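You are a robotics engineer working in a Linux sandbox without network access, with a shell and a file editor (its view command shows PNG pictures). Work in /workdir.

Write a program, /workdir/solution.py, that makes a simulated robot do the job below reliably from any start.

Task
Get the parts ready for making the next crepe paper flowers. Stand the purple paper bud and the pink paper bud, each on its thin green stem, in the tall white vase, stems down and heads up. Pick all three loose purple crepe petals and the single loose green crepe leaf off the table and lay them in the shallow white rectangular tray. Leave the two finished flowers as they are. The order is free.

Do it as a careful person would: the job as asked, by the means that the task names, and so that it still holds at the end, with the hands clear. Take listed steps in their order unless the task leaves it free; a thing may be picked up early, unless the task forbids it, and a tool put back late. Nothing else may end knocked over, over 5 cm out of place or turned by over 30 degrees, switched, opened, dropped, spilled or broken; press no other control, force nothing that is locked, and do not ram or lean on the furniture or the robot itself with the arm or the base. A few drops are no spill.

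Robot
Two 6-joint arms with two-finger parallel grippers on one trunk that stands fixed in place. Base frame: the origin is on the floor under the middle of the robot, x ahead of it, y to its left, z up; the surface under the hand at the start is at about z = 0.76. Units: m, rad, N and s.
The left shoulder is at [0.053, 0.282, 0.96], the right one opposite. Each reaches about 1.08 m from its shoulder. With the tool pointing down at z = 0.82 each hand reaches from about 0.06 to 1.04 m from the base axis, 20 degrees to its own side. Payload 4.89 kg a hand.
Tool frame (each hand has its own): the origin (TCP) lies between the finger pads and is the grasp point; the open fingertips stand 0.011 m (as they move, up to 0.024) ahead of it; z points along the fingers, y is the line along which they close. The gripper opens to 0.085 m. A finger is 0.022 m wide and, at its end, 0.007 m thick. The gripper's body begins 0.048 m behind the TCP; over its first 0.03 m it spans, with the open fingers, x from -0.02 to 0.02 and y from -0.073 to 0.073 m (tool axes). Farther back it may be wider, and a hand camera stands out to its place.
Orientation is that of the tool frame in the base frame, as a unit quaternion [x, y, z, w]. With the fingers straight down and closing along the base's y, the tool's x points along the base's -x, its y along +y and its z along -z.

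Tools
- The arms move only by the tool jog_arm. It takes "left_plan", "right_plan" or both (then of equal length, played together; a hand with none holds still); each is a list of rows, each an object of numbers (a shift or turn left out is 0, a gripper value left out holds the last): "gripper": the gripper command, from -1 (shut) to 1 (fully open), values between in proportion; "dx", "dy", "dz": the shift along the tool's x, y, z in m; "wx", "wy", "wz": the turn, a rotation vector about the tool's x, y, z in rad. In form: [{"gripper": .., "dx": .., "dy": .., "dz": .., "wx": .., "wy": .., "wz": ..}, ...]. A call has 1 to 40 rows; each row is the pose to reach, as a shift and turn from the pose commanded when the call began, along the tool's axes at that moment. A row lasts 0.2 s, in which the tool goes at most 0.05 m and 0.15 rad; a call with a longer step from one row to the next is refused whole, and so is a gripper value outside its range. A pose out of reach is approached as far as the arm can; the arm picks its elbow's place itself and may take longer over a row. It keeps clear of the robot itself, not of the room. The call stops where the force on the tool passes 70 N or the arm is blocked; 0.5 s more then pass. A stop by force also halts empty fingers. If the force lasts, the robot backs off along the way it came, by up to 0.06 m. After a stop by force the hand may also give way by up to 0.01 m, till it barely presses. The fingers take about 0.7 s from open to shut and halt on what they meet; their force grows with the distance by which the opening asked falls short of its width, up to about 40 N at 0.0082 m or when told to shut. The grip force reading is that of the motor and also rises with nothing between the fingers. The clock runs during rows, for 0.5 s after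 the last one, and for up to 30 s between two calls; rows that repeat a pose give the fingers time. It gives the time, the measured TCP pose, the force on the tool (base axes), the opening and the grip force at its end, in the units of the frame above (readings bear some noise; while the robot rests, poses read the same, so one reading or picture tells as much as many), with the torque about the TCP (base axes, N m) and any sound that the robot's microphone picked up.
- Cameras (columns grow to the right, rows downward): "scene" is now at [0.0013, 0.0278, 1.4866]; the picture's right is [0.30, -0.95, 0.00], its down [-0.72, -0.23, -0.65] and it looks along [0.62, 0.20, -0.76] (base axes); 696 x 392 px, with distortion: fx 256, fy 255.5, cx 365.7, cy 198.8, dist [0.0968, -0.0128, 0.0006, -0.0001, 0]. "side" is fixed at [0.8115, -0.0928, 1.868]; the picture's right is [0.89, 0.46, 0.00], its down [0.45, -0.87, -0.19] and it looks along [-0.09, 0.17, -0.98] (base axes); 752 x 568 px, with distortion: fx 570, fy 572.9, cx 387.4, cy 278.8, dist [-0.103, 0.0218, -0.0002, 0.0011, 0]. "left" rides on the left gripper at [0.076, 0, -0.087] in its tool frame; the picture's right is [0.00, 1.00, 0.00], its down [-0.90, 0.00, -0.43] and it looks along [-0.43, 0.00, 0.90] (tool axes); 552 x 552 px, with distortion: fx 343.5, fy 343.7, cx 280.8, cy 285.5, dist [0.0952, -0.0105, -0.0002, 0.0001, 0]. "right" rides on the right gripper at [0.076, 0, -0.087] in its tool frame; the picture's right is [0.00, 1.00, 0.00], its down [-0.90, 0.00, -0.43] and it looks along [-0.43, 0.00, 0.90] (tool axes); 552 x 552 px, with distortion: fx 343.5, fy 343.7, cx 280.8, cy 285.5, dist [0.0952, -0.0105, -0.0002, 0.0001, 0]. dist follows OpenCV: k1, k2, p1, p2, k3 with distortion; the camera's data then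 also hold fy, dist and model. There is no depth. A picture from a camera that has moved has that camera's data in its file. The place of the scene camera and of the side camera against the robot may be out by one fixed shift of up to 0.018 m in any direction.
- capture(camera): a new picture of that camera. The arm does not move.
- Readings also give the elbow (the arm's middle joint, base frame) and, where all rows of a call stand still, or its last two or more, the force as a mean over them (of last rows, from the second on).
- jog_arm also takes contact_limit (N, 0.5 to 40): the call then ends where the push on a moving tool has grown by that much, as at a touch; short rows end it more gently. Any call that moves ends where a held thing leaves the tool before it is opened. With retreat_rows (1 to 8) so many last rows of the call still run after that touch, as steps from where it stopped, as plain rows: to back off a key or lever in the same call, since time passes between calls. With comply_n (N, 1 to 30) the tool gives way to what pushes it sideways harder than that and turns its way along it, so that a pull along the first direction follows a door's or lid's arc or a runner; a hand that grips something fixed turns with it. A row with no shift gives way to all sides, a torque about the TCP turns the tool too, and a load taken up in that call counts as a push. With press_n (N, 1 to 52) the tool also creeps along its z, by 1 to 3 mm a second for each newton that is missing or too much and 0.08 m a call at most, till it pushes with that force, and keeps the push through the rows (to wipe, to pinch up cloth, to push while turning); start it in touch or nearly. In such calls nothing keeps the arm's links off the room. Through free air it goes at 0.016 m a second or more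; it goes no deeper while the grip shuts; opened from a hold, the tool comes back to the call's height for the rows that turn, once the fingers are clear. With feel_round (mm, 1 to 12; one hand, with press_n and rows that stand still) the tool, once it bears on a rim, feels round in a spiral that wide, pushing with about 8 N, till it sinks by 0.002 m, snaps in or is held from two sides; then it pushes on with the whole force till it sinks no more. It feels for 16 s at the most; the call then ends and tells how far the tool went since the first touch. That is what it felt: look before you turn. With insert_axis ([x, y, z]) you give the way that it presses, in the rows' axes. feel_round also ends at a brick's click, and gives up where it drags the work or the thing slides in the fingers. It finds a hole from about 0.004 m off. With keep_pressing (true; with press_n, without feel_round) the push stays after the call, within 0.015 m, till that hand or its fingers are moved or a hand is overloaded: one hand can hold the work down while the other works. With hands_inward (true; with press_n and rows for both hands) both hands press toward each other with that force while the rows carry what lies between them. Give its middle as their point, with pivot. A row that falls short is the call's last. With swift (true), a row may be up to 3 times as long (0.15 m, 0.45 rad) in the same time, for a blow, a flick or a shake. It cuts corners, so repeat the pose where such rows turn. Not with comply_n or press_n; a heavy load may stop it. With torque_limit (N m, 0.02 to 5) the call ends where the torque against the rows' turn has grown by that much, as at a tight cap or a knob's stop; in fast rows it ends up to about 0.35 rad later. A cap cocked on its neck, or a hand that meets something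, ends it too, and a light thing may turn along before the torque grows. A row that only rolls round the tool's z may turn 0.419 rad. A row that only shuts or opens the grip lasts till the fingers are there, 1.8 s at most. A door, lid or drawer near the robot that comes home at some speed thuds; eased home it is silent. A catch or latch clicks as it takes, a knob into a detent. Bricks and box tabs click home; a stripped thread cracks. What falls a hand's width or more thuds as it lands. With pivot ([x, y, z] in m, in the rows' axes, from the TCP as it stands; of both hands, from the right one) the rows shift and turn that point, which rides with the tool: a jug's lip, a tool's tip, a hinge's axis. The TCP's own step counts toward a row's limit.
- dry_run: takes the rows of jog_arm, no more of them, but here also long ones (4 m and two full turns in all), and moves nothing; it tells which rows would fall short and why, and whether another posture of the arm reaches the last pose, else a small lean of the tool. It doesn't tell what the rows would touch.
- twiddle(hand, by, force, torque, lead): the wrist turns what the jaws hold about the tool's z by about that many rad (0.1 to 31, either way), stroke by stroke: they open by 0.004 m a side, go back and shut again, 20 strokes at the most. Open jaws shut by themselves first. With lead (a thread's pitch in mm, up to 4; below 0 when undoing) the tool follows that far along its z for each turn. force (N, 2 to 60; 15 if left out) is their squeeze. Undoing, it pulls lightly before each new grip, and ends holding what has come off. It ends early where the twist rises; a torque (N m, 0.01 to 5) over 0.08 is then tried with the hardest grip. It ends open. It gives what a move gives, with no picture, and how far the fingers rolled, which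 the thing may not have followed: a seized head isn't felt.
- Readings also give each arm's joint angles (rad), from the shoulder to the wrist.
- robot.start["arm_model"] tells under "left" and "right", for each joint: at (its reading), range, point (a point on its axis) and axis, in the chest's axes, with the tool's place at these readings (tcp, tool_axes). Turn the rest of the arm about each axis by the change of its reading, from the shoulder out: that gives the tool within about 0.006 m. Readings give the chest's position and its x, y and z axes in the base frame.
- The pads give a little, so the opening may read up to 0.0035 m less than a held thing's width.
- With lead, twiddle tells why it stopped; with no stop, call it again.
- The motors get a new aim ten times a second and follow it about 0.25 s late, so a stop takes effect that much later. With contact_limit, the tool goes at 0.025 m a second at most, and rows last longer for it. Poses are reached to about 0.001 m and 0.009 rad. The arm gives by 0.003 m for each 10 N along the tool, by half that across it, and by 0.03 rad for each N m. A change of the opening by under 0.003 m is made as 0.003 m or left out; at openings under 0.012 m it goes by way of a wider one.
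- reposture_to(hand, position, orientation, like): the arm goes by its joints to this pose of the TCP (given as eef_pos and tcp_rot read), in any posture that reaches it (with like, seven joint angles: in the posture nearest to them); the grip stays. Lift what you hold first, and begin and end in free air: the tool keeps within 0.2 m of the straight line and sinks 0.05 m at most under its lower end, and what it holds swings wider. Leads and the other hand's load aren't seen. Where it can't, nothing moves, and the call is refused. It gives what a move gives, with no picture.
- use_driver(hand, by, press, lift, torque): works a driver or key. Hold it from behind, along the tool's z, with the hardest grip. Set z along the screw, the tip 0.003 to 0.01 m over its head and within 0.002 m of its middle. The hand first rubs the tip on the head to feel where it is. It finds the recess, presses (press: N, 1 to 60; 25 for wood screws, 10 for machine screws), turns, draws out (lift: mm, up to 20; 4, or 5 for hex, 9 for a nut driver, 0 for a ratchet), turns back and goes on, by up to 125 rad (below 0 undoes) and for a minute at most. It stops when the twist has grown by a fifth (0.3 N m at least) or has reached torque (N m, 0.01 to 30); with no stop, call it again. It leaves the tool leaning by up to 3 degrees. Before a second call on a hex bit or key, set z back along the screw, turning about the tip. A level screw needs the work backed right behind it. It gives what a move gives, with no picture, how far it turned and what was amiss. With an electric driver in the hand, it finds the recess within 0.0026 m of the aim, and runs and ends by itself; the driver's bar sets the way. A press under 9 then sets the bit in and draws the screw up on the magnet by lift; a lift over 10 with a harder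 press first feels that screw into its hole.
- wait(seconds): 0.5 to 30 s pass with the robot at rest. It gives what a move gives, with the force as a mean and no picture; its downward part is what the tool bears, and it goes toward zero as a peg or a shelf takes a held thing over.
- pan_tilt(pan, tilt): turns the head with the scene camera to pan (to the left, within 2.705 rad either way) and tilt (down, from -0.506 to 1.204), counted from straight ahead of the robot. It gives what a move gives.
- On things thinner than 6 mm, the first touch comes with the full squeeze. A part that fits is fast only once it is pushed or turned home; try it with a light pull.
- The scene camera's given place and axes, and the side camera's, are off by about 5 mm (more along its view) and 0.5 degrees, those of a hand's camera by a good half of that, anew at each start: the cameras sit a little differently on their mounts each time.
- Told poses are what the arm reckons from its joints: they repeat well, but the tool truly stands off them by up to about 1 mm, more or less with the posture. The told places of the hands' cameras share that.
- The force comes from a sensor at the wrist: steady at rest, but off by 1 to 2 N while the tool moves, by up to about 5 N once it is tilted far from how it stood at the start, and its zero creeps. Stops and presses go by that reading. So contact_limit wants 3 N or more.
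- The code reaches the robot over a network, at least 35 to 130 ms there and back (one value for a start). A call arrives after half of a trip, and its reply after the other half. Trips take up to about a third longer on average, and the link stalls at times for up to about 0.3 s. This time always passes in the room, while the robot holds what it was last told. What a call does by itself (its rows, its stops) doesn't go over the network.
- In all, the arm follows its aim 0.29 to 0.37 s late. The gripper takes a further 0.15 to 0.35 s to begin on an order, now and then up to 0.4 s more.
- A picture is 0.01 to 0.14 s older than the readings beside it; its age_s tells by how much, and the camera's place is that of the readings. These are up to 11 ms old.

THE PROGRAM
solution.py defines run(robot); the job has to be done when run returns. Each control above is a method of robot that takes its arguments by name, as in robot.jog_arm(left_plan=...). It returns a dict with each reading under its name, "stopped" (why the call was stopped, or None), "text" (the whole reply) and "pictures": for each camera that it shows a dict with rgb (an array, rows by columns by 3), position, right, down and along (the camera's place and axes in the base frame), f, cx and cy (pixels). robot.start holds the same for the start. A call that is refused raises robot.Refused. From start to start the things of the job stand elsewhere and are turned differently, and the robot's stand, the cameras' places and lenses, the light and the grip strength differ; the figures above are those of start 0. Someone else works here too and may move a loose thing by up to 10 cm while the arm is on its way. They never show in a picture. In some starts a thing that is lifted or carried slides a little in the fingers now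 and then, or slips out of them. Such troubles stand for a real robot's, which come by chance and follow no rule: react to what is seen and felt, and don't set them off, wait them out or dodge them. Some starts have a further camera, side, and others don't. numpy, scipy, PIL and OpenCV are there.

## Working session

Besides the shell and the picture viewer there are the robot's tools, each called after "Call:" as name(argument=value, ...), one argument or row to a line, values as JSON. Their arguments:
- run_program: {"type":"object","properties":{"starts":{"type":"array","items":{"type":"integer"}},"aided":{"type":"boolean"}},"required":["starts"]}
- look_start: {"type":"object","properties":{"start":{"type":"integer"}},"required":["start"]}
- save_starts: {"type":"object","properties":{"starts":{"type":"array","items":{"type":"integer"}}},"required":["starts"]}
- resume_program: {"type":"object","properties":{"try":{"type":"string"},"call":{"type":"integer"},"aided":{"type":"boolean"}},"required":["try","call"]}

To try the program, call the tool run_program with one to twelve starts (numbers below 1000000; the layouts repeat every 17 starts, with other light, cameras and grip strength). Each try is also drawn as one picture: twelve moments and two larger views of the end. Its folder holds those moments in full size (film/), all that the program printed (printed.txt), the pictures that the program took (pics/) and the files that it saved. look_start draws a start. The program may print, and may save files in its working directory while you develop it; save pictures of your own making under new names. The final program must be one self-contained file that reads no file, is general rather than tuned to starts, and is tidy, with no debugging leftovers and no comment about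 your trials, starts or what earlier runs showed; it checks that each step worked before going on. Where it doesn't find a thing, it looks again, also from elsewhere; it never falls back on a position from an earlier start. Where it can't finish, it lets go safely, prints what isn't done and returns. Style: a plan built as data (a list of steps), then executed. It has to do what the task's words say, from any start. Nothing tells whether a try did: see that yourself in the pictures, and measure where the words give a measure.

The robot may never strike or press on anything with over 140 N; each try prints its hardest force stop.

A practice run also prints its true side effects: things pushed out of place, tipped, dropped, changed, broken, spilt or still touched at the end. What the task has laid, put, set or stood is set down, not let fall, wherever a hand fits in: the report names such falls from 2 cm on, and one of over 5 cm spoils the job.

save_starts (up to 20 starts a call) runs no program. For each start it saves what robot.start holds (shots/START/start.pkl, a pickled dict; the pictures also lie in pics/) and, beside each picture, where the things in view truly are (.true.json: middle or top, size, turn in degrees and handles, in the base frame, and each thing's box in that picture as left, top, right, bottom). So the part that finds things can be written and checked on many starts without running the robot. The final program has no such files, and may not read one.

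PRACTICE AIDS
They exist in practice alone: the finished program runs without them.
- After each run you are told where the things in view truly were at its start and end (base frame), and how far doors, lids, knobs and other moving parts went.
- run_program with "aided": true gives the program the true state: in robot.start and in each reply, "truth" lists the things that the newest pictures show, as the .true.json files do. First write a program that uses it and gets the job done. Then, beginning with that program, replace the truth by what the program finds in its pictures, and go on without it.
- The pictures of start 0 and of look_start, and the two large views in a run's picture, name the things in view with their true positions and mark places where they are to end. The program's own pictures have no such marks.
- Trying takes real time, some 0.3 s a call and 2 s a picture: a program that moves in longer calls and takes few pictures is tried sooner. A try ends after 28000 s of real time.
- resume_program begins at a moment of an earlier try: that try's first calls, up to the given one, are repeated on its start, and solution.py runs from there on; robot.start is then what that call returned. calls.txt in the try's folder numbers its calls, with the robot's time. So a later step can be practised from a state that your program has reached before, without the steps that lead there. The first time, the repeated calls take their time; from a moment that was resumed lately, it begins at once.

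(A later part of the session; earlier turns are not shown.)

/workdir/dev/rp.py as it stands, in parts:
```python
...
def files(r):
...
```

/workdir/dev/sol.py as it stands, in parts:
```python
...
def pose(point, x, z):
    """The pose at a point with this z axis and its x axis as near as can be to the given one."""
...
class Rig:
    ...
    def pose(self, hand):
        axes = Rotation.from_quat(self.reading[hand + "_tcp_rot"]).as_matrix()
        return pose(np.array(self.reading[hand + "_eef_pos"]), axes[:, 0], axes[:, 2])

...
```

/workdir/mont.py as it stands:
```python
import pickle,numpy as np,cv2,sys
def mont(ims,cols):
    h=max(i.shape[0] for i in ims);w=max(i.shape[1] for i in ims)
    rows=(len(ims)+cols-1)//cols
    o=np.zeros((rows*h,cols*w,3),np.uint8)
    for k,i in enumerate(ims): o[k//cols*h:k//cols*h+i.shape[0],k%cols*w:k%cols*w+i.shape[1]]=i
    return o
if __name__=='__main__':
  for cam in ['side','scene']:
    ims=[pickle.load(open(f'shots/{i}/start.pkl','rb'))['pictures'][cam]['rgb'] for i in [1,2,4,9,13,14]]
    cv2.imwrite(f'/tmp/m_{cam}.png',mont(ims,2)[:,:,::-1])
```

Call:
run_program(
  starts=[1,2,3,9,10,13],
  aided=true,
)

```text
start 1: the program ran to its end; ended at 546 s after 291 calls; force stops 0; side effects: none; picture: runs/013_start1/film.png
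truly, at the start (base frame, m): paper bud middle [0.884, -0.024, 0.767], turned -88.0 degrees; tall vase middle [0.66, -0.251, 0.855], turned -66.0 degrees; paper bud middle [0.925, -0.019, 0.767], turned -91.0 degrees; crepe petal middle [0.837, -0.364, 0.761], its own corners [[0.824, -0.339, 0.762], [0.818, -0.379, 0.762], [0.853, -0.383, 0.762], [0.855, -0.342, 0.762]], 100% lying open; petal tray middle [0.537, 0.05, 0.771], turned -5.0 degrees; crepe petal middle [0.667, -0.118, 0.761], its own corners [[0.641, -0.13, 0.762], [0.681, -0.139, 0.762], [0.687, -0.103, 0.762], [0.646, -0.098, 0.761]], 100% lying open; crepe petal middle [0.763, 0.006, 0.761], its own corners [[0.741, -0.012, 0.762], [0.781, -0.011, 0.762], [0.778, 0.025, 0.762], [0.738, 0.02, 0.761]], 100% lying open; crepe leaf middle [0.6, -0.4, 0.762], its own corners [[0.557, -0.414, 0.76], [0.631, -0.414, 0.76], [0.63, -0.386, 0.766], [0.556, -0.39, 0.766]], 100% lying open
truly, at the end (base frame, m): paper bud middle [0.665, -0.263, 0.89], turned -39.0 degrees; tall vase middle [0.66, -0.251, 0.855], turned -66.0 degrees; paper bud middle [0.947, -0.019, 0.767], turned -93.0 degrees; crepe petal middle [0.537, 0.048, 0.778], its own corners [[0.53, 0.074, 0.778], [0.52, 0.036, 0.769], [0.548, 0.03, 0.769], [0.554, 0.069, 0.778]], 94% lying open; petal tray middle [0.537, 0.05, 0.771], turned -5.0 degrees; crepe petal middle [0.489, 0.049, 0.776], its own corners [[0.498, 0.024, 0.773], [0.504, 0.065, 0.772], [0.479, 0.067, 0.766], [0.477, 0.026, 0.769]], 83% lying open; crepe petal middle [0.585, 0.057, 0.777], its own corners [[0.571, 0.08, 0.776], [0.572, 0.039, 0.77], [0.599, 0.042, 0.766], [0.594, 0.082, 0.772]], 88% lying open; crepe leaf middle [0.536, 0.052, 0.768], its own corners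 [[0.504, 0.021, 0.768], [0.567, 0.058, 0.767], [0.556, 0.078, 0.769], [0.492, 0.042, 0.768]], 100% lying open; ball tool middle [0.975, -0.022, 0.765], turned -86.0 degrees; top right bits cabinet drawer middle [1.243, 0.039, 0.958], slid to 0.0 (shut 0.0, open 0.094); button middle [1.225, 0.035, 0.89], turned -15.0 degrees; crumpled paper scrap middle [1.067, -0.232, 0.772], turned 10.0 degrees; second right bits cabinet drawer middle [1.243, 0.039, 0.9], slid to 0.0 (shut 0.0, open 0.094); florist wire middle [0.76, 0.253, 0.761]; top third bits cabinet drawer middle [1.243, 0.126, 0.958], slid to 0.0 (shut 0.0, open 0.094); scrap dish middle [1.085, -0.24, 0.78], turned -90.0 degrees
truly, parts that move: glue gun switch turns from -12 (shut) to 12 (open) degrees: -12 at the start, -12 to -12 on the way, -12 at the end; glue gun trigger turns from 0 (shut) to 18 (open) degrees: -0 at the start, -0 to -0 on the way, -0 at the end; wire stand turns from 0 (shut) to 95 (open) degrees: 0.1 at the start, 0.1 to 0.1 on the way, 0.1 at the end; top right bits cabinet drawer slides from 0 (shut) to 94 (open) mm: 0 at the start, 0 to 0 on the way, 0 at the end; second right bits cabinet drawer slides from 0 (shut) to 94 (open) mm: 0 at the start, 0 to 0 on the way, 0 at the end; top third bits cabinet drawer slides from 0 (shut) to 94 (open) mm: 0 at the start, 0 to 0 on the way, 0 at the end; bottom right bits cabinet drawer slides from 0 (shut) to 94 (open) mm: 0 at the start, 0 to 0 on the way, 0 at the end
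pink bud: the right hand has no stem between its fingers
pink bud: the right hand has no stem between its fingers
pink bud: the right hand has no stem between its fingers
pink bud: the right hand has no stem between its fingers
pink bud: the right hand has no stem between its fingers
pink bud: neither hand gets at the stem of the pink bud
ABORT

start 2: the program ran to its end; ended at 483 s after 286 calls; force stops 0; side effects: none; picture: runs/013_start2/film.png
truly, at the start (base frame, m): paper bud middle [0.884, 0.026, 0.767], turned -88.0 degrees; tall vase middle [0.735, -0.237, 0.855], turned -89.0 degrees; paper bud middle [0.925, 0.031, 0.767], turned -91.0 degrees; crepe petal middle [0.837, -0.314, 0.761], its own corners [[0.824, -0.289, 0.762], [0.818, -0.329, 0.762], [0.853, -0.333, 0.762], [0.855, -0.292, 0.762]], 100% lying open; petal tray middle [0.475, -0.082, 0.771], turned -18.0 degrees; crepe petal middle [0.667, -0.068, 0.761], its own corners [[0.641, -0.079, 0.762], [0.681, -0.089, 0.762], [0.687, -0.053, 0.762], [0.646, -0.048, 0.761]], 100% lying open; crepe petal middle [0.763, 0.056, 0.761], its own corners [[0.741, 0.038, 0.762], [0.781, 0.04, 0.762], [0.778, 0.075, 0.762], [0.738, 0.07, 0.761]], 100% lying open; crepe leaf middle [0.6, -0.35, 0.762], its own corners [[0.557, -0.364, 0.76], [0.631, -0.363, 0.76], [0.63, -0.336, 0.766], [0.557, -0.34, 0.766]], 100% lying open
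truly, at the end (base frame, m): paper bud middle [0.741, -0.235, 0.887], turned 50.0 degrees; tall vase middle [0.735, -0.237, 0.855], turned -89.0 degrees; paper bud middle [0.741, -0.247, 0.888], turned 9.0 degrees; crepe petal middle [0.43, -0.076, 0.775], its own corners [[0.417, -0.054, 0.767], [0.422, -0.094, 0.767], [0.446, -0.091, 0.771], [0.438, -0.051, 0.769]], 87% lying open; petal tray middle [0.475, -0.082, 0.771], turned -18.0 degrees; crepe petal middle [0.473, -0.079, 0.779], its own corners [[0.471, -0.106, 0.773], [0.493, -0.071, 0.773], [0.47, -0.058, 0.772], [0.452, -0.094, 0.772]], 90% lying open; crepe petal middle [0.51, -0.102, 0.773], its own corners [[0.506, -0.129, 0.767], [0.531, -0.096, 0.766], [0.508, -0.081, 0.766], [0.486, -0.115, 0.768]], 93% lying open; crepe leaf middle [0.473, -0.08, 0.768], its own corners [[0.439, -0.105, 0.773], [0.505, -0.077, 0.769], [0.496, -0.056, 0.767], [0.429, -0.087, 0.765]], 100% lying open; pink paper flower middle [1.025, -0.361, 0.792], turned -90.0 degrees; ball tool middle [0.975, 0.028, 0.765], turned -86.0 degrees; crumpled paper scrap middle [1.067, -0.181, 0.772], turned 10.0 degrees; scrap dish middle [1.085, -0.19, 0.78], turned -90.0 degrees; magenta paper flower middle [1.006, -0.424, 0.793], turned -90.0 degrees; crumpled paper scrap middle [1.085, -0.209, 0.772], turned -90.0 degrees; crumpled paper scrap middle [1.102, -0.179, 0.772], turned -40.0 degrees
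truly, parts that move: glue gun switch turns from -12 (shut) to 12 (open) degrees: -12 at the start, -12 to -12 on the way, -12 at the end; glue gun trigger turns from 0 (shut) to 18 (open) degrees: -0 at the start, -0 to -0 on the way, -0 at the end; wire stand turns from 0 (shut) to 95 (open) degrees: 0.1 at the start, 0.1 to 0.1 on the way, 0.1 at the end; pliers handle turns from 0 (shut) to 24 (open) degrees: 12 at the start, 12 to 12 on the way, 12 at the end; top right bits cabinet drawer slides from 0 (shut) to 94 (open) mm: 0 at the start, 0 to 0 on the way, 0 at the end; second right bits cabinet drawer slides from 0 (shut) to 94 (open) mm: 0 at the start, 0 to 0 on the way, 0 at the end
petal: the petal is no longer where it was
petal: the petal is no longer where it was
petal: the petal is no longer where it was
petal: the petal is no longer where it was
petal: the petal is no longer where it was
petal: the petal is no longer where it was
ABORT

start 3: the program ran to its end; ended at 720 s after 410 calls; force stops 0; side effects: bud is still touched; picture: runs/013_start3/film.png
truly, at the start (base frame, m): paper bud middle [0.884, 0.076, 0.767], turned -88.0 degrees; tall vase middle [0.784, -0.054, 0.855], turned 74.0 degrees; paper bud middle [0.925, 0.081, 0.767], turned -91.0 degrees; crepe petal middle [0.837, -0.264, 0.761], its own corners [[0.824, -0.239, 0.762], [0.818, -0.279, 0.762], [0.853, -0.283, 0.762], [0.855, -0.242, 0.762]], 100% lying open; petal tray middle [0.449, 0.13, 0.771], turned 52.0 degrees; crepe petal middle [0.667, -0.018, 0.761], its own corners [[0.641, -0.03, 0.762], [0.681, -0.039, 0.762], [0.687, -0.003, 0.762], [0.646, 0.002, 0.761]], 100% lying open; crepe petal middle [0.763, 0.106, 0.761], its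 own corners [[0.741, 0.088, 0.762], [0.781, 0.089, 0.762], [0.778, 0.125, 0.762], [0.738, 0.12, 0.761]], 100% lying open; crepe leaf middle [0.6, -0.3, 0.762], its own corners [[0.557, -0.314, 0.76], [0.631, -0.314, 0.76], [0.63, -0.286, 0.766], [0.556, -0.29, 0.766]], 100% lying open
truly, at the end (base frame, m): paper bud middle [0.794, -0.066, 0.89], turned -15.0 degrees; tall vase middle [0.784, -0.054, 0.855], turned 74.0 degrees; paper bud middle [0.792, -0.056, 1.025], turned -23.0 degrees; crepe petal middle [0.451, 0.134, 0.775], its own corners [[0.431, 0.151, 0.77], [0.449, 0.114, 0.765], [0.471, 0.125, 0.768], [0.451, 0.16, 0.77]], 84% lying open; petal tray middle [0.449, 0.13, 0.771], turned 52.0 degrees; crepe petal middle [0.483, 0.16, 0.775], its own corners [[0.458, 0.172, 0.775], [0.48, 0.138, 0.768], [0.503, 0.155, 0.765], [0.478, 0.186, 0.771]], 94% lying open; crepe petal middle [0.425, 0.097, 0.773], its own corners [[0.399, 0.103, 0.768], [0.428, 0.075, 0.767], [0.448, 0.097, 0.766], [0.416, 0.123, 0.768]], 97% lying open; crepe leaf middle [0.467, 0.142, 0.769], its own corners [[0.478, 0.101, 0.775], [0.471, 0.171, 0.776], [0.454, 0.172, 0.765], [0.457, 0.099, 0.768]], 87% lying open; ball tool middle [0.975, 0.078, 0.765], turned -86.0 degrees; pink paper flower middle [1.025, -0.311, 0.792], turned -90.0 degrees; crumpled paper scrap middle [1.067, -0.132, 0.772], turned 10.0 degrees; scrap dish middle [1.085, -0.14, 0.78], turned -90.0 degrees; magenta paper flower middle [1.006, -0.374, 0.793], turned -90.0 degrees; crumpled paper scrap middle [1.085, -0.16, 0.772], turned -90.0 degrees; crumpled paper scrap middle [1.102, -0.13, 0.772], turned -40.0 degrees
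truly, parts that move: glue gun switch turns from -12 (shut) to 12 (open) degrees: -12 at the start, -12 to -12 on the way, -12 at the end; glue gun trigger turns from 0 (shut) to 18 (open) degrees: -0 at the start, -0 to -0 on the way, -0 at the end; wire stand turns from 0 (shut) to 95 (open) degrees: 0.1 at the start, 0.1 to 0.1 on the way, 0.1 at the end; second third bits cabinet drawer slides from 0 (shut) to 94 (open) mm: 0 at the start, 0 to 0 on the way, 0 at the end; top right bits cabinet drawer slides from 0 (shut) to 94 (open) mm: 0 at the start, 0 to 0 on the way, 0 at the end; second right bits cabinet drawer slides from 0 (shut) to 94 (open) mm: 0 at the start, 0 to 0 on the way, 0 at the end; top third bits cabinet drawer slides from 0 (shut) to 94 (open) mm: 0 at the start, 0 to 0 on the way, 0 at the end; third right bits cabinet drawer slides from 0 (shut) to 94 (open) mm: 0 at the start, 0 to 0 on the way, 0 at the end
leaf: the leaf is not between the fingers
leaf: the leaf is not between the fingers
purple bud: the purple bud is not to be seen in the right hand
purple bud: the purple bud is not to be seen in the right hand
purple bud: the purple bud is not to be seen in the right hand
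pink bud: the pink bud is not to be seen in the right hand
ABORT

start 9: the program ran to its end; ended at 490 s after 290 calls; force stops 0; side effects: none; picture: runs/013_start9/film.png
truly, at the start (base frame, m): paper bud middle [0.784, -0.024, 0.767], turned -88.0 degrees; tall vase middle [0.858, -0.219, 0.855], turned 176.0 degrees; paper bud middle [0.825, -0.019, 0.767], turned -91.0 degrees; crepe petal middle [0.737, -0.364, 0.761], its own corners [[0.724, -0.339, 0.762], [0.718, -0.379, 0.762], [0.753, -0.383, 0.762], [0.755, -0.342, 0.762]], 100% lying open; petal tray middle [0.524, -0.248, 0.771], turned -12.0 degrees; crepe petal middle [0.567, -0.118, 0.761], its own corners [[0.541, -0.13, 0.762], [0.581, -0.139, 0.762], [0.587, -0.103, 0.762], [0.546, -0.098, 0.761]], 100% lying open; crepe petal middle [0.663, 0.006, 0.761], its own corners [[0.641, -0.012, 0.762], [0.681, -0.011, 0.762], [0.678, 0.025, 0.762], [0.638, 0.02, 0.761]], 100% lying open; crepe leaf middle [0.5, -0.4, 0.762], its own corners [[0.457, -0.414, 0.76], [0.531, -0.414, 0.76], [0.53, -0.386, 0.766], [0.456, -0.39, 0.766]], 100% lying open
truly, at the end (base frame, m): paper bud middle [0.864, -0.212, 0.888], turned 79.0 degrees; tall vase middle [0.858, -0.219, 0.855], turned 177.0 degrees; paper bud middle [0.863, -0.222, 0.887], turned -14.0 degrees; crepe petal middle [0.594, -0.277, 0.771], its own corners [[0.606, -0.255, 0.781], [0.598, -0.295, 0.784], [0.582, -0.291, 0.771], [0.587, -0.253, 0.77]], 69% lying open; petal tray middle [0.524, -0.248, 0.771], turned -12.0 degrees; crepe petal middle [0.485, -0.242, 0.773], its own corners [[0.499, -0.265, 0.767], [0.496, -0.224, 0.766], [0.47, -0.227, 0.767], [0.476, -0.267, 0.767]], 88% lying open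; crepe petal middle [0.531, -0.247, 0.775], its own corners [[0.542, -0.224, 0.768], [0.512, -0.252, 0.767], [0.527, -0.268, 0.769], [0.555, -0.238, 0.769]], 79% lying open; crepe leaf middle [0.539, -0.259, 0.768], its own corners [[0.505, -0.286, 0.772], [0.57, -0.253, 0.771], [0.561, -0.234, 0.766], [0.495, -0.266, 0.766]], 100% lying open; pink paper flower middle [0.925, -0.411, 0.792], turned -90.0 degrees; magenta paper flower middle [0.906, -0.474, 0.793], turned -90.0 degrees
truly, parts that move: glue gun switch turns from -12 (shut) to 12 (open) degrees: -12 at the start, -12 to -12 on the way, -12 at the end; glue gun trigger turns from 0 (shut) to 18 (open) degrees: -0 at the start, -0 to -0 on the way, -0 at the end; wire stand turns from 0 (shut) to 95 (open) degrees: 0.1 at the start, 0.1 to 0.1 on the way, 0.1 at the end; top right bits cabinet drawer slides from 0 (shut) to 94 (open) mm: 0 at the start, 0 to 0 on the way, 0 at the end; third third bits cabinet drawer slides from 0 (shut) to 94 (open) mm: 0 at the start, 0 to 0 on the way, 0 at the end; second right bits cabinet drawer slides from 0 (shut) to 94 (open) mm: 0 at the start, 0 to 0 on the way, 0 at the end; third right bits cabinet drawer slides from 0 (shut) to 94 (open) mm: 0 at the start, 0 to 0 on the way, 0 at the end; second third bits cabinet drawer slides from 0 (shut) to 94 (open) mm: 0 at the start, 0 to 0 on the way, 0 at the end
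petal: the petal is not between the fingers
petal: the petal is no longer where it was
petal: the petal is no longer where it was
petal: the petal is no longer where it was
petal: the petal is no longer where it was
petal: the petal is no longer where it was
ABORT

start 10: the program ran to its end; ended at 511 s after 300 calls; force stops 0; side effects: none; picture: runs/013_start10/film.png
truly, at the start (base frame, m): paper bud middle [0.834, 0.126, 0.767], turned -88.0 degrees; tall vase middle [0.726, -0.331, 0.855], turned -104.0 degrees; paper bud middle [0.875, 0.131, 0.767], turned -91.0 degrees; crepe petal middle [0.787, -0.214, 0.761], its own corners [[0.774, -0.189, 0.762], [0.768, -0.229, 0.762], [0.803, -0.233, 0.762], [0.805, -0.192, 0.762]], 100% lying open; petal tray middle [0.482, -0.087, 0.771], turned 77.0 degrees; crepe petal middle [0.617, 0.032, 0.761], its own corners [[0.591, 0.021, 0.762], [0.631, 0.011, 0.762], [0.637, 0.047, 0.762], [0.596, 0.052, 0.761]], 100% lying open; crepe petal middle [0.713, 0.156, 0.761], its own corners [[0.691, 0.138, 0.762], [0.731, 0.14, 0.762], [0.728, 0.175, 0.762], [0.688, 0.17, 0.761]], 100% lying open; crepe leaf middle [0.55, -0.25, 0.762], its own corners [[0.507, -0.264, 0.76], [0.581, -0.263, 0.76], [0.58, -0.236, 0.766], [0.507, -0.24, 0.766]], 100% lying open
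truly, at the end (base frame, m): paper bud middle [0.737, -0.326, 0.89], turned 47.0 degrees; tall vase middle [0.726, -0.331, 0.855], turned -104.0 degrees; paper bud middle [0.734, -0.34, 0.889], turned -18.0 degrees; crepe petal middle [0.49, -0.045, 0.775], its own corners [[0.515, -0.047, 0.765], [0.481, -0.025, 0.771], [0.468, -0.049, 0.774], [0.503, -0.066, 0.764]], 92% lying open; petal tray middle [0.482, -0.087, 0.771], turned 77.0 degrees; crepe petal middle [0.48, -0.084, 0.778], its own corners [[0.454, -0.09, 0.781], [0.491, -0.102, 0.769], [0.498, -0.076, 0.765], [0.459, -0.067, 0.777]], 88% lying open; crepe petal middle [0.464, -0.125, 0.776], its own corners [[0.439, -0.128, 0.767], [0.478, -0.14, 0.77], [0.484, -0.118, 0.77], [0.445, -0.11, 0.766]], 79% lying open; crepe leaf middle [0.475, -0.081, 0.771], its own corners [[0.452, -0.047, 0.774], [0.488, -0.11, 0.77], [0.496, -0.105, 0.769], [0.469, -0.039, 0.771]], 73% lying open; magenta paper flower middle [0.956, -0.324, 0.793], turned -90.0 degrees; glue gun middle [0.763, -0.488, 0.821], turned -90.0 degrees; glue gun trigger middle [0.78, -0.488, 0.795], turned to -0.0 degrees (shut 0.0, open 18.0); pink paper flower middle [0.975, -0.261, 0.792], turned -90.0 degrees; glue gun switch middle [0.723, -0.472, 0.797], turned to -12.0 degrees (shut -12.0, open 12.0); wire stand middle [0.833, -0.488, 0.766], turned to 0.1 degrees (shut 0.0, open 95.0); silicone drip mat middle [1.045, -0.5, 0.761], turned -87.0 degrees; pliers handle middle [0.845, -0.626, 0.767], turned to 12.0 degrees (shut 0.0, open 24.0)
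truly, parts that move: glue gun switch turns from -12 (shut) to 12 (open) degrees: -12 at the start, -12 to -12 on the way, -12 at the end; glue gun trigger turns from 0 (shut) to 18 (open) degrees: -0 at the start, -0 to -0 on the way, -0 at the end; wire stand turns from 0 (shut) to 95 (open) degrees: 0.1 at the start, 0.1 to 0.1 on the way, 0.1 at the end; top right bits cabinet drawer slides from 0 (shut) to 94 (open) mm: 0 at the start, 0 to 0 on the way, 0 at the end; pliers handle turns from 0 (shut) to 24 (open) degrees: 12 at the start, 12 to 12 on the way, 12 at the end; second right bits cabinet drawer slides from 0 (shut) to 94 (open) mm: 0 at the start, 0 to 0 on the way, 0 at the end; top third bits cabinet drawer slides from 0 (shut) to 94 (open) mm: 0 at the start, 0 to 0 on the way, 0 at the end; third right bits cabinet drawer slides from 0 (shut) to 94 (open) mm: 0 at the start, 0 to 0 on the way, 0 at the end
leaf: the leaf is not to be seen in the tray
petal: the petal is no longer where it was
petal: the petal is no longer where it was
petal: the petal is no longer where it was
petal: the petal is no longer where it was
petal: the petal is no longer where it was
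ABORT

start 13: the program ran to its end; ended at 683 s after 350 calls; force stops 0; side effects: bud is still touched; picture: runs/013_start13/film.png
truly, at the start (base frame, m): paper bud middle [0.784, 0.026, 0.767], turned -88.0 degrees; tall vase middle [0.425, -0.149, 0.855], turned -15.0 degrees; paper bud middle [0.825, 0.031, 0.767], turned -91.0 degrees; crepe petal middle [0.737, -0.314, 0.761], its own corners [[0.724, -0.289, 0.762], [0.718, -0.329, 0.762], [0.753, -0.333, 0.762], [0.755, -0.292, 0.762]], 100% lying open; petal tray middle [0.486, 0.072, 0.771], turned -113.0 degrees; crepe petal middle [0.567, -0.068, 0.761], its own corners [[0.541, -0.08, 0.762], [0.581, -0.089, 0.762], [0.587, -0.053, 0.762], [0.546, -0.048, 0.761]], 100% lying open; crepe petal middle [0.663, 0.056, 0.761], its own corners [[0.641, 0.038, 0.762], [0.681, 0.039, 0.762], [0.678, 0.075, 0.762], [0.638, 0.07, 0.761]], 100% lying open; crepe leaf middle [0.5, -0.35, 0.762], its own corners [[0.457, -0.364, 0.76], [0.531, -0.364, 0.76], [0.53, -0.336, 0.766], [0.456, -0.34, 0.766]], 100% lying open; florist wire middle [0.66, 0.303, 0.761]
truly, at the end (base frame, m): paper bud middle [0.562, -0.141, 0.767], turned 45.0 degrees; tall vase middle [0.425, -0.149, 0.855], turned -15.0 degrees; paper bud middle [0.416, -0.136, 1.1], turned 141.0 degrees; crepe petal middle [0.474, 0.031, 0.773], its own corners [[0.447, 0.031, 0.768], [0.483, 0.012, 0.765], [0.496, 0.036, 0.767], [0.458, 0.052, 0.767]], 94% lying open; petal tray middle [0.486, 0.072, 0.771], turned -113.0 degrees; crepe petal middle [0.482, 0.075, 0.776], its own corners [[0.458, 0.074, 0.764], [0.493, 0.056, 0.773], [0.504, 0.08, 0.775], [0.467, 0.094, 0.765]], 86% lying open; crepe petal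 middle [0.509, 0.111, 0.775], its own corners [[0.482, 0.11, 0.771], [0.517, 0.09, 0.77], [0.53, 0.116, 0.767], [0.494, 0.134, 0.769]], 100% lying open; crepe leaf middle [0.496, 0.082, 0.771], its own corners [[0.513, 0.046, 0.778], [0.496, 0.113, 0.766], [0.478, 0.107, 0.769], [0.499, 0.039, 0.775]], 82% lying open
truly, parts that move: glue gun switch turns from -12 (shut) to 12 (open) degrees: -12 at the start, -12 to -12 on the way, -12 at the end; glue gun trigger turns from 0 (shut) to 18 (open) degrees: -0 at the start, -0 to -0 on the way, -0 at the end; wire stand turns from 0 (shut) to 95 (open) degrees: 0.1 at the start, 0.1 to 0.1 on the way, 0.1 at the end; top right bits cabinet drawer slides from 0 (shut) to 94 (open) mm: 0 at the start, 0 to 0 on the way, 0 at the end; second right bits cabinet drawer slides from 0 (shut) to 94 (open) mm: 0 at the start, 0 to 0 on the way, 0 at the end; third right bits cabinet drawer slides from 0 (shut) to 94 (open) mm: 0 at the start, 0 to 0 on the way, 0 at the end
leaf: the leaf is not between the fingers
purple bud: the left hand did not get to its place (it fell short)
purple bud: the right hand has no free way
purple bud: the right hand has no free way
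purple bud: the right hand has no free way
pink bud: the left hand did not get to its place (it fell short)
ABORT
```

```bash
cd /workdir; cat > dev/lg.sh <<'E'
#!/bin/bash
# lg.sh RUN from to : compact log between call numbers
awk -v a=$2 -v b=$3 '{ if (match($0,/^   #[0-9]+/)) n=substr($0,5,RLENGTH-4)+0; if (n>=a && n<=b) print }' /workdir/runs/$1/log.txt | grep -v -E "${4:-truth|find_tray|find_vase None}" | sed -e 's/; the commanded pose.*//' -e 's/the force on the tool changed by as much as was asked/touch/' | cut -c1-210
E
chmod +x dev/lg.sh; for s in 1 2 3 9 10 13; do echo == $s; grep -v truth runs/013_start$s/log.txt | awk '{ if (match($0,/^   #[0-9]+/)) n=substr($0,5,RLENGTH-4); if ($0 ~ /FAILED|covered|= next_loose|left the tool|sound/) print n, substr($0,1,170) }'; done
```

```text
== 1
28   = next_loose Piece([ 0.5994 -0.4005],2deg,161x39) (2.2s)
52   covered {'leaf': np.float32(0.72)}
52   = next_loose Piece([0.7643 0.001 ],4deg,89x48) (0.0s)
73   covered {'leaf': np.float32(0.72), 'petal': np.float32(0.73)}
73   = next_loose Piece([ 0.665  -0.1186],170deg,87x46) (0.0s)
96   covered {'leaf': np.float32(0.72), 'petal': np.float32(1.3)}
96   = next_loose Piece([ 0.8373 -0.3639],84deg,88x45) (0.0s)
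130   covered {'leaf': np.float32(0.72), 'petal': np.float32(2.05)}
130   = next_loose Bud([0.8841 0.0945 0.7621],[ 0.0327 -0.9986  0.0413]) (0.0s)
164   = next_loose Bud([0.9333 0.0964 0.7621],[-0.0232 -0.9989  0.0413]) (0.0s)
175 !! FAILED Failed('the right hand has no stem between its fingers')
186   = next_loose Bud([0.9328 0.0963 0.7621],[-0.0638 -0.9971  0.0412]) (2.2s)
196 !! FAILED Failed('the right hand has no stem between its fingers')
207   = next_loose Bud([0.9403 0.0969 0.7621],[-0.0181 -0.999   0.0413]) (2.2s)
218 !! FAILED Failed('the right hand has no stem between its fingers')
230   = next_loose Bud([0.9428 0.0965 0.7621],[-0.0222 -0.9989  0.0413]) (2.2s)
241 !! FAILED Failed('the right hand has no stem between its fingers')
253   = next_loose Bud([0.949  0.0991 0.7621],[-0.0318 -0.9986  0.0413]) (0.0s)
264 !! FAILED Failed('the right hand has no stem between its fingers')
276   = next_loose Bud([0.959  0.0963 0.7621],[-0.0532 -0.9977  0.0412]) (2.2s)
291 !! FAILED Failed('neither hand gets at the stem of the pink bud')
== 2
28   = next_loose Piece([ 0.5963 -0.3499],2deg,161x39) (2.2s)
52   covered {'leaf': np.float32(0.7)}
52   = next_loose Piece([0.7646 0.0593],5deg,90x48) (0.0s)
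73   covered {'leaf': np.float32(0.7), 'petal': np.float32(0.74)}
73   = next_loose Piece([ 0.833  -0.3125],84deg,86x46) (0.0s)
107   covered {'leaf': np.float32(0.7), 'petal': np.float32(1.37)}
107   = next_loose Piece([ 0.6693 -0.0687],170deg,89x47) (0.0s)
129   covered {'leaf': np.float32(0.7), 'petal': np.float32(2.12)}
129   = next_loose Bud([0.8824 0.153  0.7621],[ 0.0418 -0.9983  0.0412]) (0.0s)
165   = next_loose Bud([0.93   0.1584 0.7621],[-0.0053 -0.9991  0.0411]) (0.0s)
212   = next_loose Piece([ 0.9242 -0.1569],25deg,99x43) (0.0s)
216 !! FAILED Failed('the petal is no longer where it was')
226   = next_loose Piece([ 0.9247 -0.1571],25deg,98x42) (1.7s)
230 !! FAILED Failed('the petal is no longer where it was')
240   = next_loose Piece([ 0.924  -0.1567],25deg,98x43) (1.8s)
244 !! FAILED Failed('the petal is no longer where it was')
254   = next_loose Piece([ 0.9256 -0.1581],24deg,99x43) (1.8s)
258 !! FAILED Failed('the petal is no longer where it was')
268   = next_loose Piece([ 0.9254 -0.156 ],25deg,98x43) (0.0s)
272 !! FAILED Failed('the petal is no longer where it was')
282   = next_loose Piece([ 0.9246 -0.1577],25deg,100x42) (1.9s)
286 !! FAILED Failed('the petal is no longer where it was')
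== 3
29   = next_loose Piece([ 0.5969 -0.302 ],2deg,158x38) (2.1s)
42 !! FAILED Failed('the leaf is not between the fingers')
54   = next_loose Piece([ 0.5971 -0.3041],2deg,160x31) (2.2s)
67 !! FAILED Failed('the leaf is not between the fingers')
79   = next_loose Piece([ 0.5881 -0.2276],19deg,160x28) (2.2s)
101   covered {'leaf': np.float32(0.52)}
101   = next_loose Piece([0.7595 0.1087],5deg,89x48) (0.0s)
125   covered {'leaf': np.float32(0.52), 'petal': np.float32(0.79)}
125   = next_loose Piece([ 0.6646 -0.0156],170deg,88x47) (0.0s)
148   covered {'leaf': np.float32(0.52), 'petal': np.float32(1.47)}
148   = next_loose Piece([ 0.8335 -0.2656],84deg,86x45) (0.0s)
182   covered {'leaf': np.float32(0.52), 'petal': np.float32(2.23)}
182   = next_loose Bud([0.8764 0.2028 0.7622],[ 0.0406 -0.9983  0.041 ]) (0.0s)
213 !! FAILED Failed('the purple bud is not to be seen in the right hand')
234   = next_loose Bud([ 0.7282 -0.1303  0.7621],[-0.6893 -0.7233  0.0412]) (2.1s)
265 !! FAILED Failed('the purple bud is not to be seen in the right hand')
286   = next_loose Bud([ 0.7287 -0.1301  0.7621],[-0.6974 -0.7155  0.0412]) (2.1s)
316 !! FAILED Failed('the purple bud is not to be seen in the right hand')
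337   = next_loose Bud([ 0.7288 -0.1307  0.7621],[-0.6923 -0.7204  0.0412]) (2.1s)
375   = next_loose Bud([0.9247 0.2087 0.7622],[-0.016  -0.999   0.0409]) (0.0s)
410 !! FAILED Failed('the pink bud is not to be seen in the right hand')
== 9
29   = next_loose Piece([ 0.498  -0.4018],2deg,160x38) (2.5s)
51   covered {'leaf': np.float32(0.73)}
51   = next_loose Piece([0.6622 0.0046],5deg,89x47) (0.0s)
61 !! FAILED Failed('the petal is not between the fingers')
72   = next_loose Piece([ 0.7361 -0.3635],85deg,88x46) (2.3s)
92    #92 right 5 rows {'press_n': 3} t 154.5 [0.6927, -0.3222, 0.7838] gap 0.0242 F [-1.9, 0.4, 4.6] stopped in row 5 (right hand): the held thing left the tool; the comman
106   covered {'leaf': np.float32(0.73), 'petal': np.float32(0.58)}
106   = next_loose Piece([ 0.5642 -0.1199],171deg,88x46) (0.0s)
127   covered {'leaf': np.float32(0.73), 'petal': np.float32(1.28)}
127   = next_loose Piece([ 0.6391 -0.0123],24deg,89x31) (0.0s)
147   covered {'leaf': np.float32(0.73), 'petal': np.float32(1.91)}
147   = next_loose Bud([0.7804 0.096  0.7621],[ 0.0343 -0.9986  0.0413]) (0.0s)
184   = next_loose Bud([0.8275 0.1016 0.7621],[-0.0097 -0.9991  0.0413]) (0.0s)
232   = next_loose Piece([ 0.5981 -0.2858],84deg,81x28) (0.0s)
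235 !! FAILED Failed('the petal is no longer where it was')
245   = next_loose Piece([ 0.9682 -0.1161],49deg,79x43) (1.9s)
249 !! FAILED Failed('the petal is no longer where it was')
259   = next_loose Piece([ 0.5976 -0.285 ],84deg,79x28) (2.0s)
262 !! FAILED Failed('the petal is no longer where it was')
272   = next_loose Piece([ 0.968  -0.1165],49deg,78x43) (1.8s)
276 !! FAILED Failed('the petal is no longer where it was')
286   = next_loose Piece([ 0.5984 -0.2843],84deg,79x27) (2.0s)
290 !! FAILED Failed('the petal is no longer where it was')
== 10
28   = next_loose Piece([ 0.5501 -0.2505],2deg,161x39) (2.4s)
37    #37 right 5 rows {'press_n': 3} t 65.7 [0.5497, -0.2502, 0.7839] gap 0.0196 F [0.6, -0.1, 0.5] stopped in row 5 (right hand): the held thing left the tool; the command
51 !! FAILED Failed('the leaf is not to be seen in the tray')
60   = next_loose Piece([ 0.5511 -0.2512],1deg,161x21) (2.4s)
83   covered {'leaf': np.float32(0.52)}
83   = next_loose Piece([0.7148 0.1576],5deg,90x48) (0.0s)
104   covered {'leaf': np.float32(0.52), 'petal': np.float32(0.64)}
104   = next_loose Piece([ 0.7906 -0.2137],84deg,89x47) (0.0s)
139   covered {'leaf': np.float32(0.52), 'petal': np.float32(1.37)}
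139   = next_loose Piece([0.6191 0.0327],170deg,90x48) (0.0s)
161   covered {'leaf': np.float32(0.52), 'petal': np.float32(2.16)}
161   = next_loose Bud([0.8341 0.25   0.7622],[ 0.0356 -0.9985  0.0409]) (0.0s)
195   = next_loose Bud([0.8809 0.2556 0.7622],[-0.007  -0.9991  0.0408]) (0.0s)
242   = next_loose Piece([ 0.9262 -0.3221],6deg,91x42) (0.0s)
246 !! FAILED Failed('the petal is no longer where it was')
256   = next_loose Piece([ 0.9252 -0.3231],5deg,89x42) (1.8s)
260 !! FAILED Failed('the petal is no longer where it was')
270   = next_loose Piece([ 0.925  -0.3228],5deg,89x43) (1.9s)
273 !! FAILED Failed('the petal is no longer where it was')
282   = next_loose Piece([ 0.9246 -0.3225],5deg,91x41) (1.9s)
286 !! FAILED Failed('the petal is no longer where it was')
296   = next_loose Piece([ 0.9248 -0.3226],6deg,89x42) (0.0s)
300 !! FAILED Failed('the petal is no longer where it was')
== 13
28   = next_loose Piece([ 0.4993 -0.3518],2deg,162x39) (2.8s)
43 !! FAILED Failed('the leaf is not between the fingers')
56   = next_loose Piece([ 0.4992 -0.3523],2deg,162x24) (3.0s)
78   covered {'leaf': np.float32(0.51)}
78   = next_loose Piece([ 0.7375 -0.3149],85deg,88x45) (0.0s)
108   covered {'leaf': np.float32(0.51), 'petal': np.float32(0.71)}
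108   = next_loose Piece([0.6601 0.0542],4deg,87x46) (0.0s)
130   covered {'leaf': np.float32(0.51), 'petal': np.float32(1.48)}
130   = next_loose Piece([ 0.5663 -0.0692],170deg,87x45) (0.0s)
153   covered {'leaf': np.float32(0.51), 'petal': np.float32(2.17)}
153   = next_loose Bud([0.7797 0.1472 0.7621],[ 0.0255 -0.9988  0.0411]) (0.0s)
178 !! FAILED Failed('the left hand did not get to its place (it fell short)')
198   = next_loose Bud([ 0.7607 -0.0985  0.7622],[-0.7291 -0.6832  0.041 ]) (2.6s)
222 !! FAILED Failed('the right hand has no free way')
240   = next_loose Bud([ 0.4719 -0.2288  0.7622],[0.6919 0.7208 0.041 ]) (2.7s)
265 !! FAILED Failed('the right hand has no free way')
283   = next_loose Bud([ 0.4719 -0.2288  0.7622],[0.6923 0.7204 0.0411]) (2.5s)
308 !! FAILED Failed('the right hand has no free way')
326   = next_loose Bud([0.8264 0.1558 0.7621],[-0.0197 -0.999   0.0411]) (2.4s)
350 !! FAILED Failed('the left hand did not get to its place (it fell short)')
```

```bash
cd /workdir && dev/lg.sh 013_start3 34 67 "truth [^c]|truth crepe petal|truth crum|find_tray|find_vase None"|head -40;  dev/lg.sh 013_start10 33 51 "truth [^c]|truth crepe petal|truth crum|find_tray|find_vase None"; grep -E "capture" runs/013_start13/log.txt | sed -n 13,18p; python dev/rp.py 013_start3 4 0.6 37 42 62 67 87 92 94 96; cp /tmp/m.png /tmp/m1.png
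```

```text
   #34 capture right
        truth crepe leaf [0.6, -0.3, 0.762] {'lies_open': 1.0}
>> squeeze [., right, leaf, Pose([ 0.5992 -0.3008  0.7812],x[-1.   -0.03  0.  ],z[-0. -0. -1.]), 0.018581031261967727]
>> land [., right, Pose([ 0.5992 -0.3008  0.7812],x[-1.   -0.03  0.  ],z[-0. -0. -1.])]
   #35 right 4 rows  t 58.8 [0.5981, -0.3004, 0.7972] gap 0.0512 F [-0.2, -0.2, 0.0] 
   #36 right 6 rows {'contact_limit': 3} t 60.7 [0.5996, -0.3012, 0.7816] gap 0.0512 F [0.0, 0.2, 0.9] stopped in row 6 (right hand): touch
   #37 right 5 rows {'press_n': 3} t 65.5 [0.5992, -0.3003, 0.7847] gap 0.0184 F [-0.2, -0.2, 3.8] 
>> lift [., right]
   #38 right 6 rows  t 67.4 [0.5998, -0.3013, 0.8889] gap 0.0176 F [-0.6, -0.2, -0.6] 
   #39 capture right
        truth crepe leaf [0.599, -0.301, 0.764] {'lies_open': 0.98}
>> check_piece [., right, .]
  = find_held_piece 0.0 (0.0s)
>> lay_piece [., right, leaf]
  = plan_laying Pose([0.449  0.129  0.7919],x[-0.11 -0.99  0.  ],z[ 0.  0. -1.]) (0.0s)
   #40 right 12 rows  t 70.8 [0.5237, -0.0002, 0.8803] gap 0.0176 F [-0.4, -0.6, -0.2] 
   #41 right 2 rows  t 72.0 [0.5243, -0.0011, 0.8302] gap 0.0176 F [-0.4, 0.1, 0.0] 
   #42 capture right
        truth crepe leaf [0.599, -0.301, 0.764] {'lies_open': 0.98}
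>> check_piece [., right, .]
  = find_held_piece None (0.0s)
!! FAILED Failed('the leaf is not between the fingers')
>> get_clear [.]
>> draw_back [., left]
>> draw_back [., right]
>> lift [., right]
   #43 right 6 rows  t 74.1 [0.5245, -0.0013, 0.9357] gap 0.0176 F [-0.3, -0.5, -0.9] 
   #44 capture right
        truth crepe leaf [0.599, -0.301, 0.764] {'lies_open': 0.98}
  = find_held_piece None (0.0s)
   #45 right 1 rows  t 75.9 [0.5245, -0.0012, 0.9356] gap 0.0376 F [-0.3, -0.3, -1.0] 
>> put_back [., left]
>> put_back [., right]
   #46 right 13 rows  t 79.3 [0.4175, -0.5002, 1.2193] gap 0.0376 F [-0.2, 0.0, -0.9] 
>> lay_in_tray [., leaf]
>> next_loose [., leaf]
>> survey [., leaf]
   #47 left 8 rows  t 82.7 [0.5532, 0.174, 1.2123] gap 0.0852 F [-1.4, 0.1, 0.4] 
   #48 capture left
        truth crepe leaf [0.599, -0.301, 0.764] {'lies_open': 0.98}
   #33 right 2 rows  t 58.6 [0.5491, -0.2507, 0.8853] gap 0.0525 F [0.3, 0.5, -0.4] 
   #34 capture right
        truth crepe leaf [0.55, -0.25, 0.762] {'lies_open': 1.0}
>> squeeze [., right, leaf, Pose([ 0.5499 -0.2505  0.781 ],x[-1.   -0.03  0.  ],z[-0. -0. -1.]), 0.01929555013170837]
>> land [., right, Pose([ 0.5499 -0.2505  0.781 ],x[-1.   -0.03  0.  ],z[-0. -0. -1.])]
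   #35 right 4 rows  t 60.3 [0.5506, -0.2507, 0.7969] gap 0.0522 F [0.3, 0.1, 0.4] 
   #36 right 6 rows {'contact_limit': 3} t 62.2 [0.5498, -0.2506, 0.7802] gap 0.0525 F [0.4, 0.6, 1.2] stopped in row 6 (right hand): touch
   #37 right 5 rows {'press_n': 3} t 65.7 [0.5497, -0.2502, 0.7839] gap 0.0196 F [0.6, -0.1, 0.5] stopped in row 5 (right hand): the held thing left the tool
>> lift [., right]
   #38 right 6 rows  t 67.6 [0.55, -0.2505, 0.8888] gap 0.0196 F [0.3, -0.1, -0.8] 
   #39 capture right
        truth crepe leaf [0.55, -0.253, 0.764] {'lies_open': 0.8}
>> check_piece [., right, .]
  = find_held_piece 0.0 (0.0s)
>> lay_piece [., right, leaf]
  = plan_laying Pose([ 0.484  -0.088   0.7918],x[-0.33  0.95  0.  ],z[ 0.  0. -1.]) (0.0s)
   #40 right 2 rows  t 69.0 [0.5079, -0.2083, 0.8891] gap 0.0196 F [0.7, -0.3, -0.3] 
   #41 right 10 rows  t 71.8 [0.5158, -0.1749, 0.8796] gap 0.0196 F [0.3, -0.4, -0.2] 
   #42 right 3 rows  t 73.5 [0.5595, -0.2185, 0.8304] gap 0.0196 F [0.2, 0.3, 0.2] 
   #43 capture right
        truth crepe leaf [0.55, -0.253, 0.764] {'lies_open': 0.8}
>> check_piece [., right, .]
  = find_held_piece 0.0 (0.0s)
   #44 right 7 rows  t 75.8 [0.4841, -0.0873, 0.8301] gap 0.0196 F [0.9, -0.6, 0.2] 
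   #45 capture right
        truth crepe leaf [0.55, -0.253, 0.764] {'lies_open': 0.8}
  = plan_laying Pose([ 0.483  -0.085   0.7918],x[-0.32  0.95  0.  ],z[ 0.  0. -1.]) (0.0s)
>> set_down [., right, Pose([ 0.483  -0.085   0.7918],x[-0.32  0.95  0.  ],z[ 0.  0. -1.]), 0.044]
   #46 right 1 rows  t 77.0 [0.483, -0.0851, 0.8109] gap 0.0196 F [0.5, 0.0, 0.2] 
   #47 right 5 rows {'contact_limit': 3} t 78.8 [0.4829, -0.0848, 0.7921] gap 0.0196 F [0.5, -0.2, -0.1] 
   #48 right 2 rows  t 80.6 [0.4829, -0.0848, 0.7921] gap 0.0448 F [0.6, -0.1, 0.1] 
>> lift [., right]
   #49 right 6 rows  t 82.6 [0.4826, -0.0854, 0.8972] gap 0.0448 F [0.7, -0.3, -0.7] 
>> check_tray [., right, leaf]
>> look_at_tray [., right]
   #50 right 15 rows  t 86.4 [0.5468, -0.0515, 1.1034] gap 0.0851 F [0.0, -0.3, -1.1] 
   #51 capture right
        truth crepe leaf [0.55, -0.253, 0.764] {'lies_open': 0.8}
  = find_vase [ 0.73  -0.332  0.76 ] (0.0s)
  = look_at_tray . (0.3s)
!! FAILED Failed('the leaf is not to be seen in the tray')
>> get_clear [.]
>> draw_back [., left]
>> draw_back [., right]
>> put_back [., left]
>> put_back [., right]
   #31 capture right
   #34 capture right
   #39 capture right
   #43 capture right
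   #45 capture right
   #50 capture leftTraceback (most recent call last):
  File "/workdir/dev/rp.py", line 23, in <module>
    i=cv2.resize(cv2.imread(F[int(c)][0]),None,fx=sc,fy=sc,interpolation=cv2.INTER_AREA)
                            ~^^^^^^^^
KeyError: 37
```

```bash
cd /workdir && cat > dev/rq.py <<'E'
"""rq.py cols scale RUN:call,call ... -> montage"""
import sys,cv2
sys.path[:0]=['/workdir','/workdir/dev']
import rp
from mont import mont
ims=[]; sc=float(sys.argv[2])
for a in sys.argv[3:]:
    r,cs=a.split(':'); F=rp.files('/workdir/runs/'+r)
    for c in cs.split(','):
        c=int(c)
        while c not in F: c-=1
        i=cv2.resize(cv2.imread(F[c][0]),None,fx=sc,fy=sc,interpolation=cv2.INTER_AREA)
        cv2.putText(i,f'{r} #{c}',(3,14),0,0.5,(0,255,255),1); ims.append(i)
cv2.imwrite('/tmp/m.png',mont(ims,int(sys.argv[1])))
E
python dev/rq.py 4 0.62 013_start3:39,64,89 013_start10:39,43,45,70 013_start13:39,66 013_start9:61,95,105; dev/lg.sh 013_start9 55 61 "truth [^c]|truth crepe leaf|truth crum|find_tray|find_vase None";  dev/lg.sh 013_start9 89 106 "truth [^c]|truth crepe leaf|truth crum|find_tray|find_vase None"
```

```text
   #55 left 6 rows  t 92.6 [0.6636, 0.0052, 0.8833] gap 0.0605 F [-0.3, -0.1, 0.7] 
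   #56 capture left
        truth crepe petal [0.737, -0.364, 0.761] {'lies_open': 1.0}
        truth crepe petal [0.567, -0.118, 0.761] {'lies_open': 1.0}
        truth crepe petal [0.663, 0.006, 0.761] {'lies_open': 1.0}
        truth crepe sheet [0.94, 0.275, 0.76] {'lies_open': 1.0}
>> squeeze [., left, petal, Pose([0.6615 0.0051 0.7794],x[-1.   -0.09  0.  ],z[-0. -0. -1.]), 0.023707239453793414]
>> land [., left, Pose([0.6615 0.0051 0.7794],x[-1.   -0.09  0.  ],z[-0. -0. -1.])]
   #57 left 4 rows  t 94.3 [0.661, 0.0049, 0.7953] gap 0.0605 F [-0.8, -0.2, 0.4] 
   #58 left 6 rows {'contact_limit': 3} t 96.2 [0.6618, 0.0049, 0.7788] gap 0.0605 F [-0.9, 0.5, 1.9] stopped in row 6 (left hand): touch
   #59 left 5 rows {'press_n': 3} t 99.8 [0.6621, 0.0049, 0.7838] gap 0.0238 F [-0.4, 0.4, 4.4] 
>> lift [., left]
   #60 left 6 rows  t 101.8 [0.6619, 0.0047, 0.8873] gap 0.0242 F [-0.8, 0.3, -0.3] 
   #61 capture left
        truth crepe petal [0.737, -0.364, 0.761] {'lies_open': 1.0}
        truth crepe petal [0.567, -0.118, 0.761] {'lies_open': 1.0}
        truth crepe petal [0.637, -0.01, 0.771] {'lies_open': 0.81}
        truth crepe sheet [0.94, 0.275, 0.76] {'lies_open': 1.0}
>> check_piece [., left, .]
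  = find_held_piece None (0.0s)
!! FAILED Failed('the petal is not between the fingers')
>> get_clear [.]
>> draw_back [., right]
>> draw_back [., left]
   #89 capture right
        truth crepe petal [0.694, -0.321, 0.761] {'lies_open': 1.0}
        truth crepe petal [0.567, -0.118, 0.761] {'lies_open': 1.0}
        truth crepe petal [0.637, -0.01, 0.771] {'lies_open': 0.81}
>> squeeze [., right, petal, Pose([ 0.6929 -0.3225  0.7797],x[ 0.06 -1.    0.  ],z[-0. -0. -1.]), 0.023159097983872258]
>> land [., right, Pose([ 0.6929 -0.3225  0.7797],x[ 0.06 -1.    0.  ],z[-0. -0. -1.])]
   #90 right 4 rows  t 149.8 [0.693, -0.3225, 0.7953] gap 0.0593 F [-0.6, 0.4, 0.7] 
   #91 right 6 rows {'contact_limit': 3} t 151.7 [0.694, -0.3225, 0.7789] gap 0.0597 F [-0.6, 0.5, 2.2] stopped in row 6 (right hand): touch
   #92 right 5 rows {'press_n': 3} t 154.5 [0.6927, -0.3222, 0.7838] gap 0.0242 F [-1.9, 0.4, 4.6] stopped in row 5 (right hand): the held thing left the tool
>> lift [., right]
   #93 right 6 rows  t 156.4 [0.6927, -0.3222, 0.8867] gap 0.0238 F [-0.4, 0.5, -1.3] 
   #94 capture right
        truth crepe petal [0.69, -0.323, 0.859] {'lies_open': 0.3}
        truth crepe petal [0.567, -0.118, 0.761] {'lies_open': 1.0}
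        truth crepe petal [0.637, -0.01, 0.771] {'lies_open': 0.81}
>> check_piece [., right, .]
  = find_held_piece 0.0 (0.0s)
>> lay_piece [., right, petal]
  = plan_laying Pose([ 0.5583 -0.258   0.7917],x[-0.21 -0.98  0.  ],z[ 0.  0. -1.]) (0.0s)
   #95 right 2 rows  t 157.8 [0.6508, -0.28, 0.8873] gap 0.0238 F [0.3, 0.5, -0.4] 
   #96 right 3 rows  t 159.2 [0.6456, -0.2899, 0.88] gap 0.0238 F [-0.2, 0.3, -0.5] 
   #97 right 3 rows  t 160.5 [0.688, -0.3331, 0.8295] gap 0.0238 F [-0.5, 0.0, 0.3] 
   #98 capture right
        truth crepe petal [0.685, -0.333, 0.801] {'lies_open': 0.31}
        truth crepe petal [0.567, -0.118, 0.761] {'lies_open': 1.0}
        truth crepe petal [0.637, -0.01, 0.771] {'lies_open': 0.81}
>> check_piece [., right, .]
  = find_held_piece 0.0 (0.0s)
   #99 right 6 rows  t 162.6 [0.5581, -0.2584, 0.8295] gap 0.0238 F [-0.7, -0.4, 0.2] 
   #100 capture right
        truth crepe petal [0.572, -0.273, 0.768] {'lies_open': 0.84}
        truth crepe petal [0.567, -0.118, 0.761] {'lies_open': 1.0}
        truth crepe petal [0.637, -0.01, 0.771] {'lies_open': 0.81}
  = plan_laying Pose([ 0.5562 -0.2573  0.7917],x[-0.22 -0.98  0.  ],z[ 0.  0. -1.]) (0.0s)
>> set_down [., right, Pose([ 0.5562 -0.2573  0.7917],x[-0.22 -0.98  0.  ],z[ 0.  0. -1.]), 0.053]
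   #101 right 1 rows  t 163.8 [0.5561, -0.2575, 0.8118] gap 0.0238 F [-1.5, -0.4, 0.1] 
   #102 right 5 rows {'contact_limit': 3} t 165.6 [0.5565, -0.2571, 0.7921] gap 0.0238 F [-0.8, -0.4, 0.6] 
   #103 right 2 rows  t 167.6 [0.5564, -0.2569, 0.7916] gap 0.0534 F [-0.6, 0.2, -0.1] 
>> lift [., right]
   #104 right 6 rows  t 169.5 [0.556, -0.257, 0.8964] gap 0.0534 F [0.1, 0.2, -0.1] 
>> check_tray [., right, petal]
>> look_at_tray [., right]
   #105 right 8 rows  t 172.0 [0.5818, -0.2112, 1.1036] gap 0.085 F [-1.4, -0.1, -1.6] 
   #106 capture right
        truth crepe petal [0.594, -0.277, 0.771] {'lies_open': 0.69}
        truth crepe petal [0.567, -0.118, 0.761] {'lies_open': 1.0}
        truth crepe petal [0.637, -0.01, 0.771] {'lies_open': 0.81}
  = find_vase [ 0.856 -0.218  0.76 ] (0.1s)
  = look_at_tray . (0.3s)
  covered {'leaf': np.float32(0.73), 'petal': np.float32(0.58)}
  = attempt True (4.6s)
>> attempt [., [lay_in_tray, petal]]
>> lay_in_tray [., petal]
>> next_loose [., petal]
  = next_loose Piece([ 0.5642 -0.1199],171deg,88x46) (0.0s)
>> take_piece [., right, petal, Piece([ 0.5642 -0.1199],171deg,88x46)]
>> look_closer [., right, petal, Piece([ 0.5642 -0.1199],171deg,88x46)]
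```

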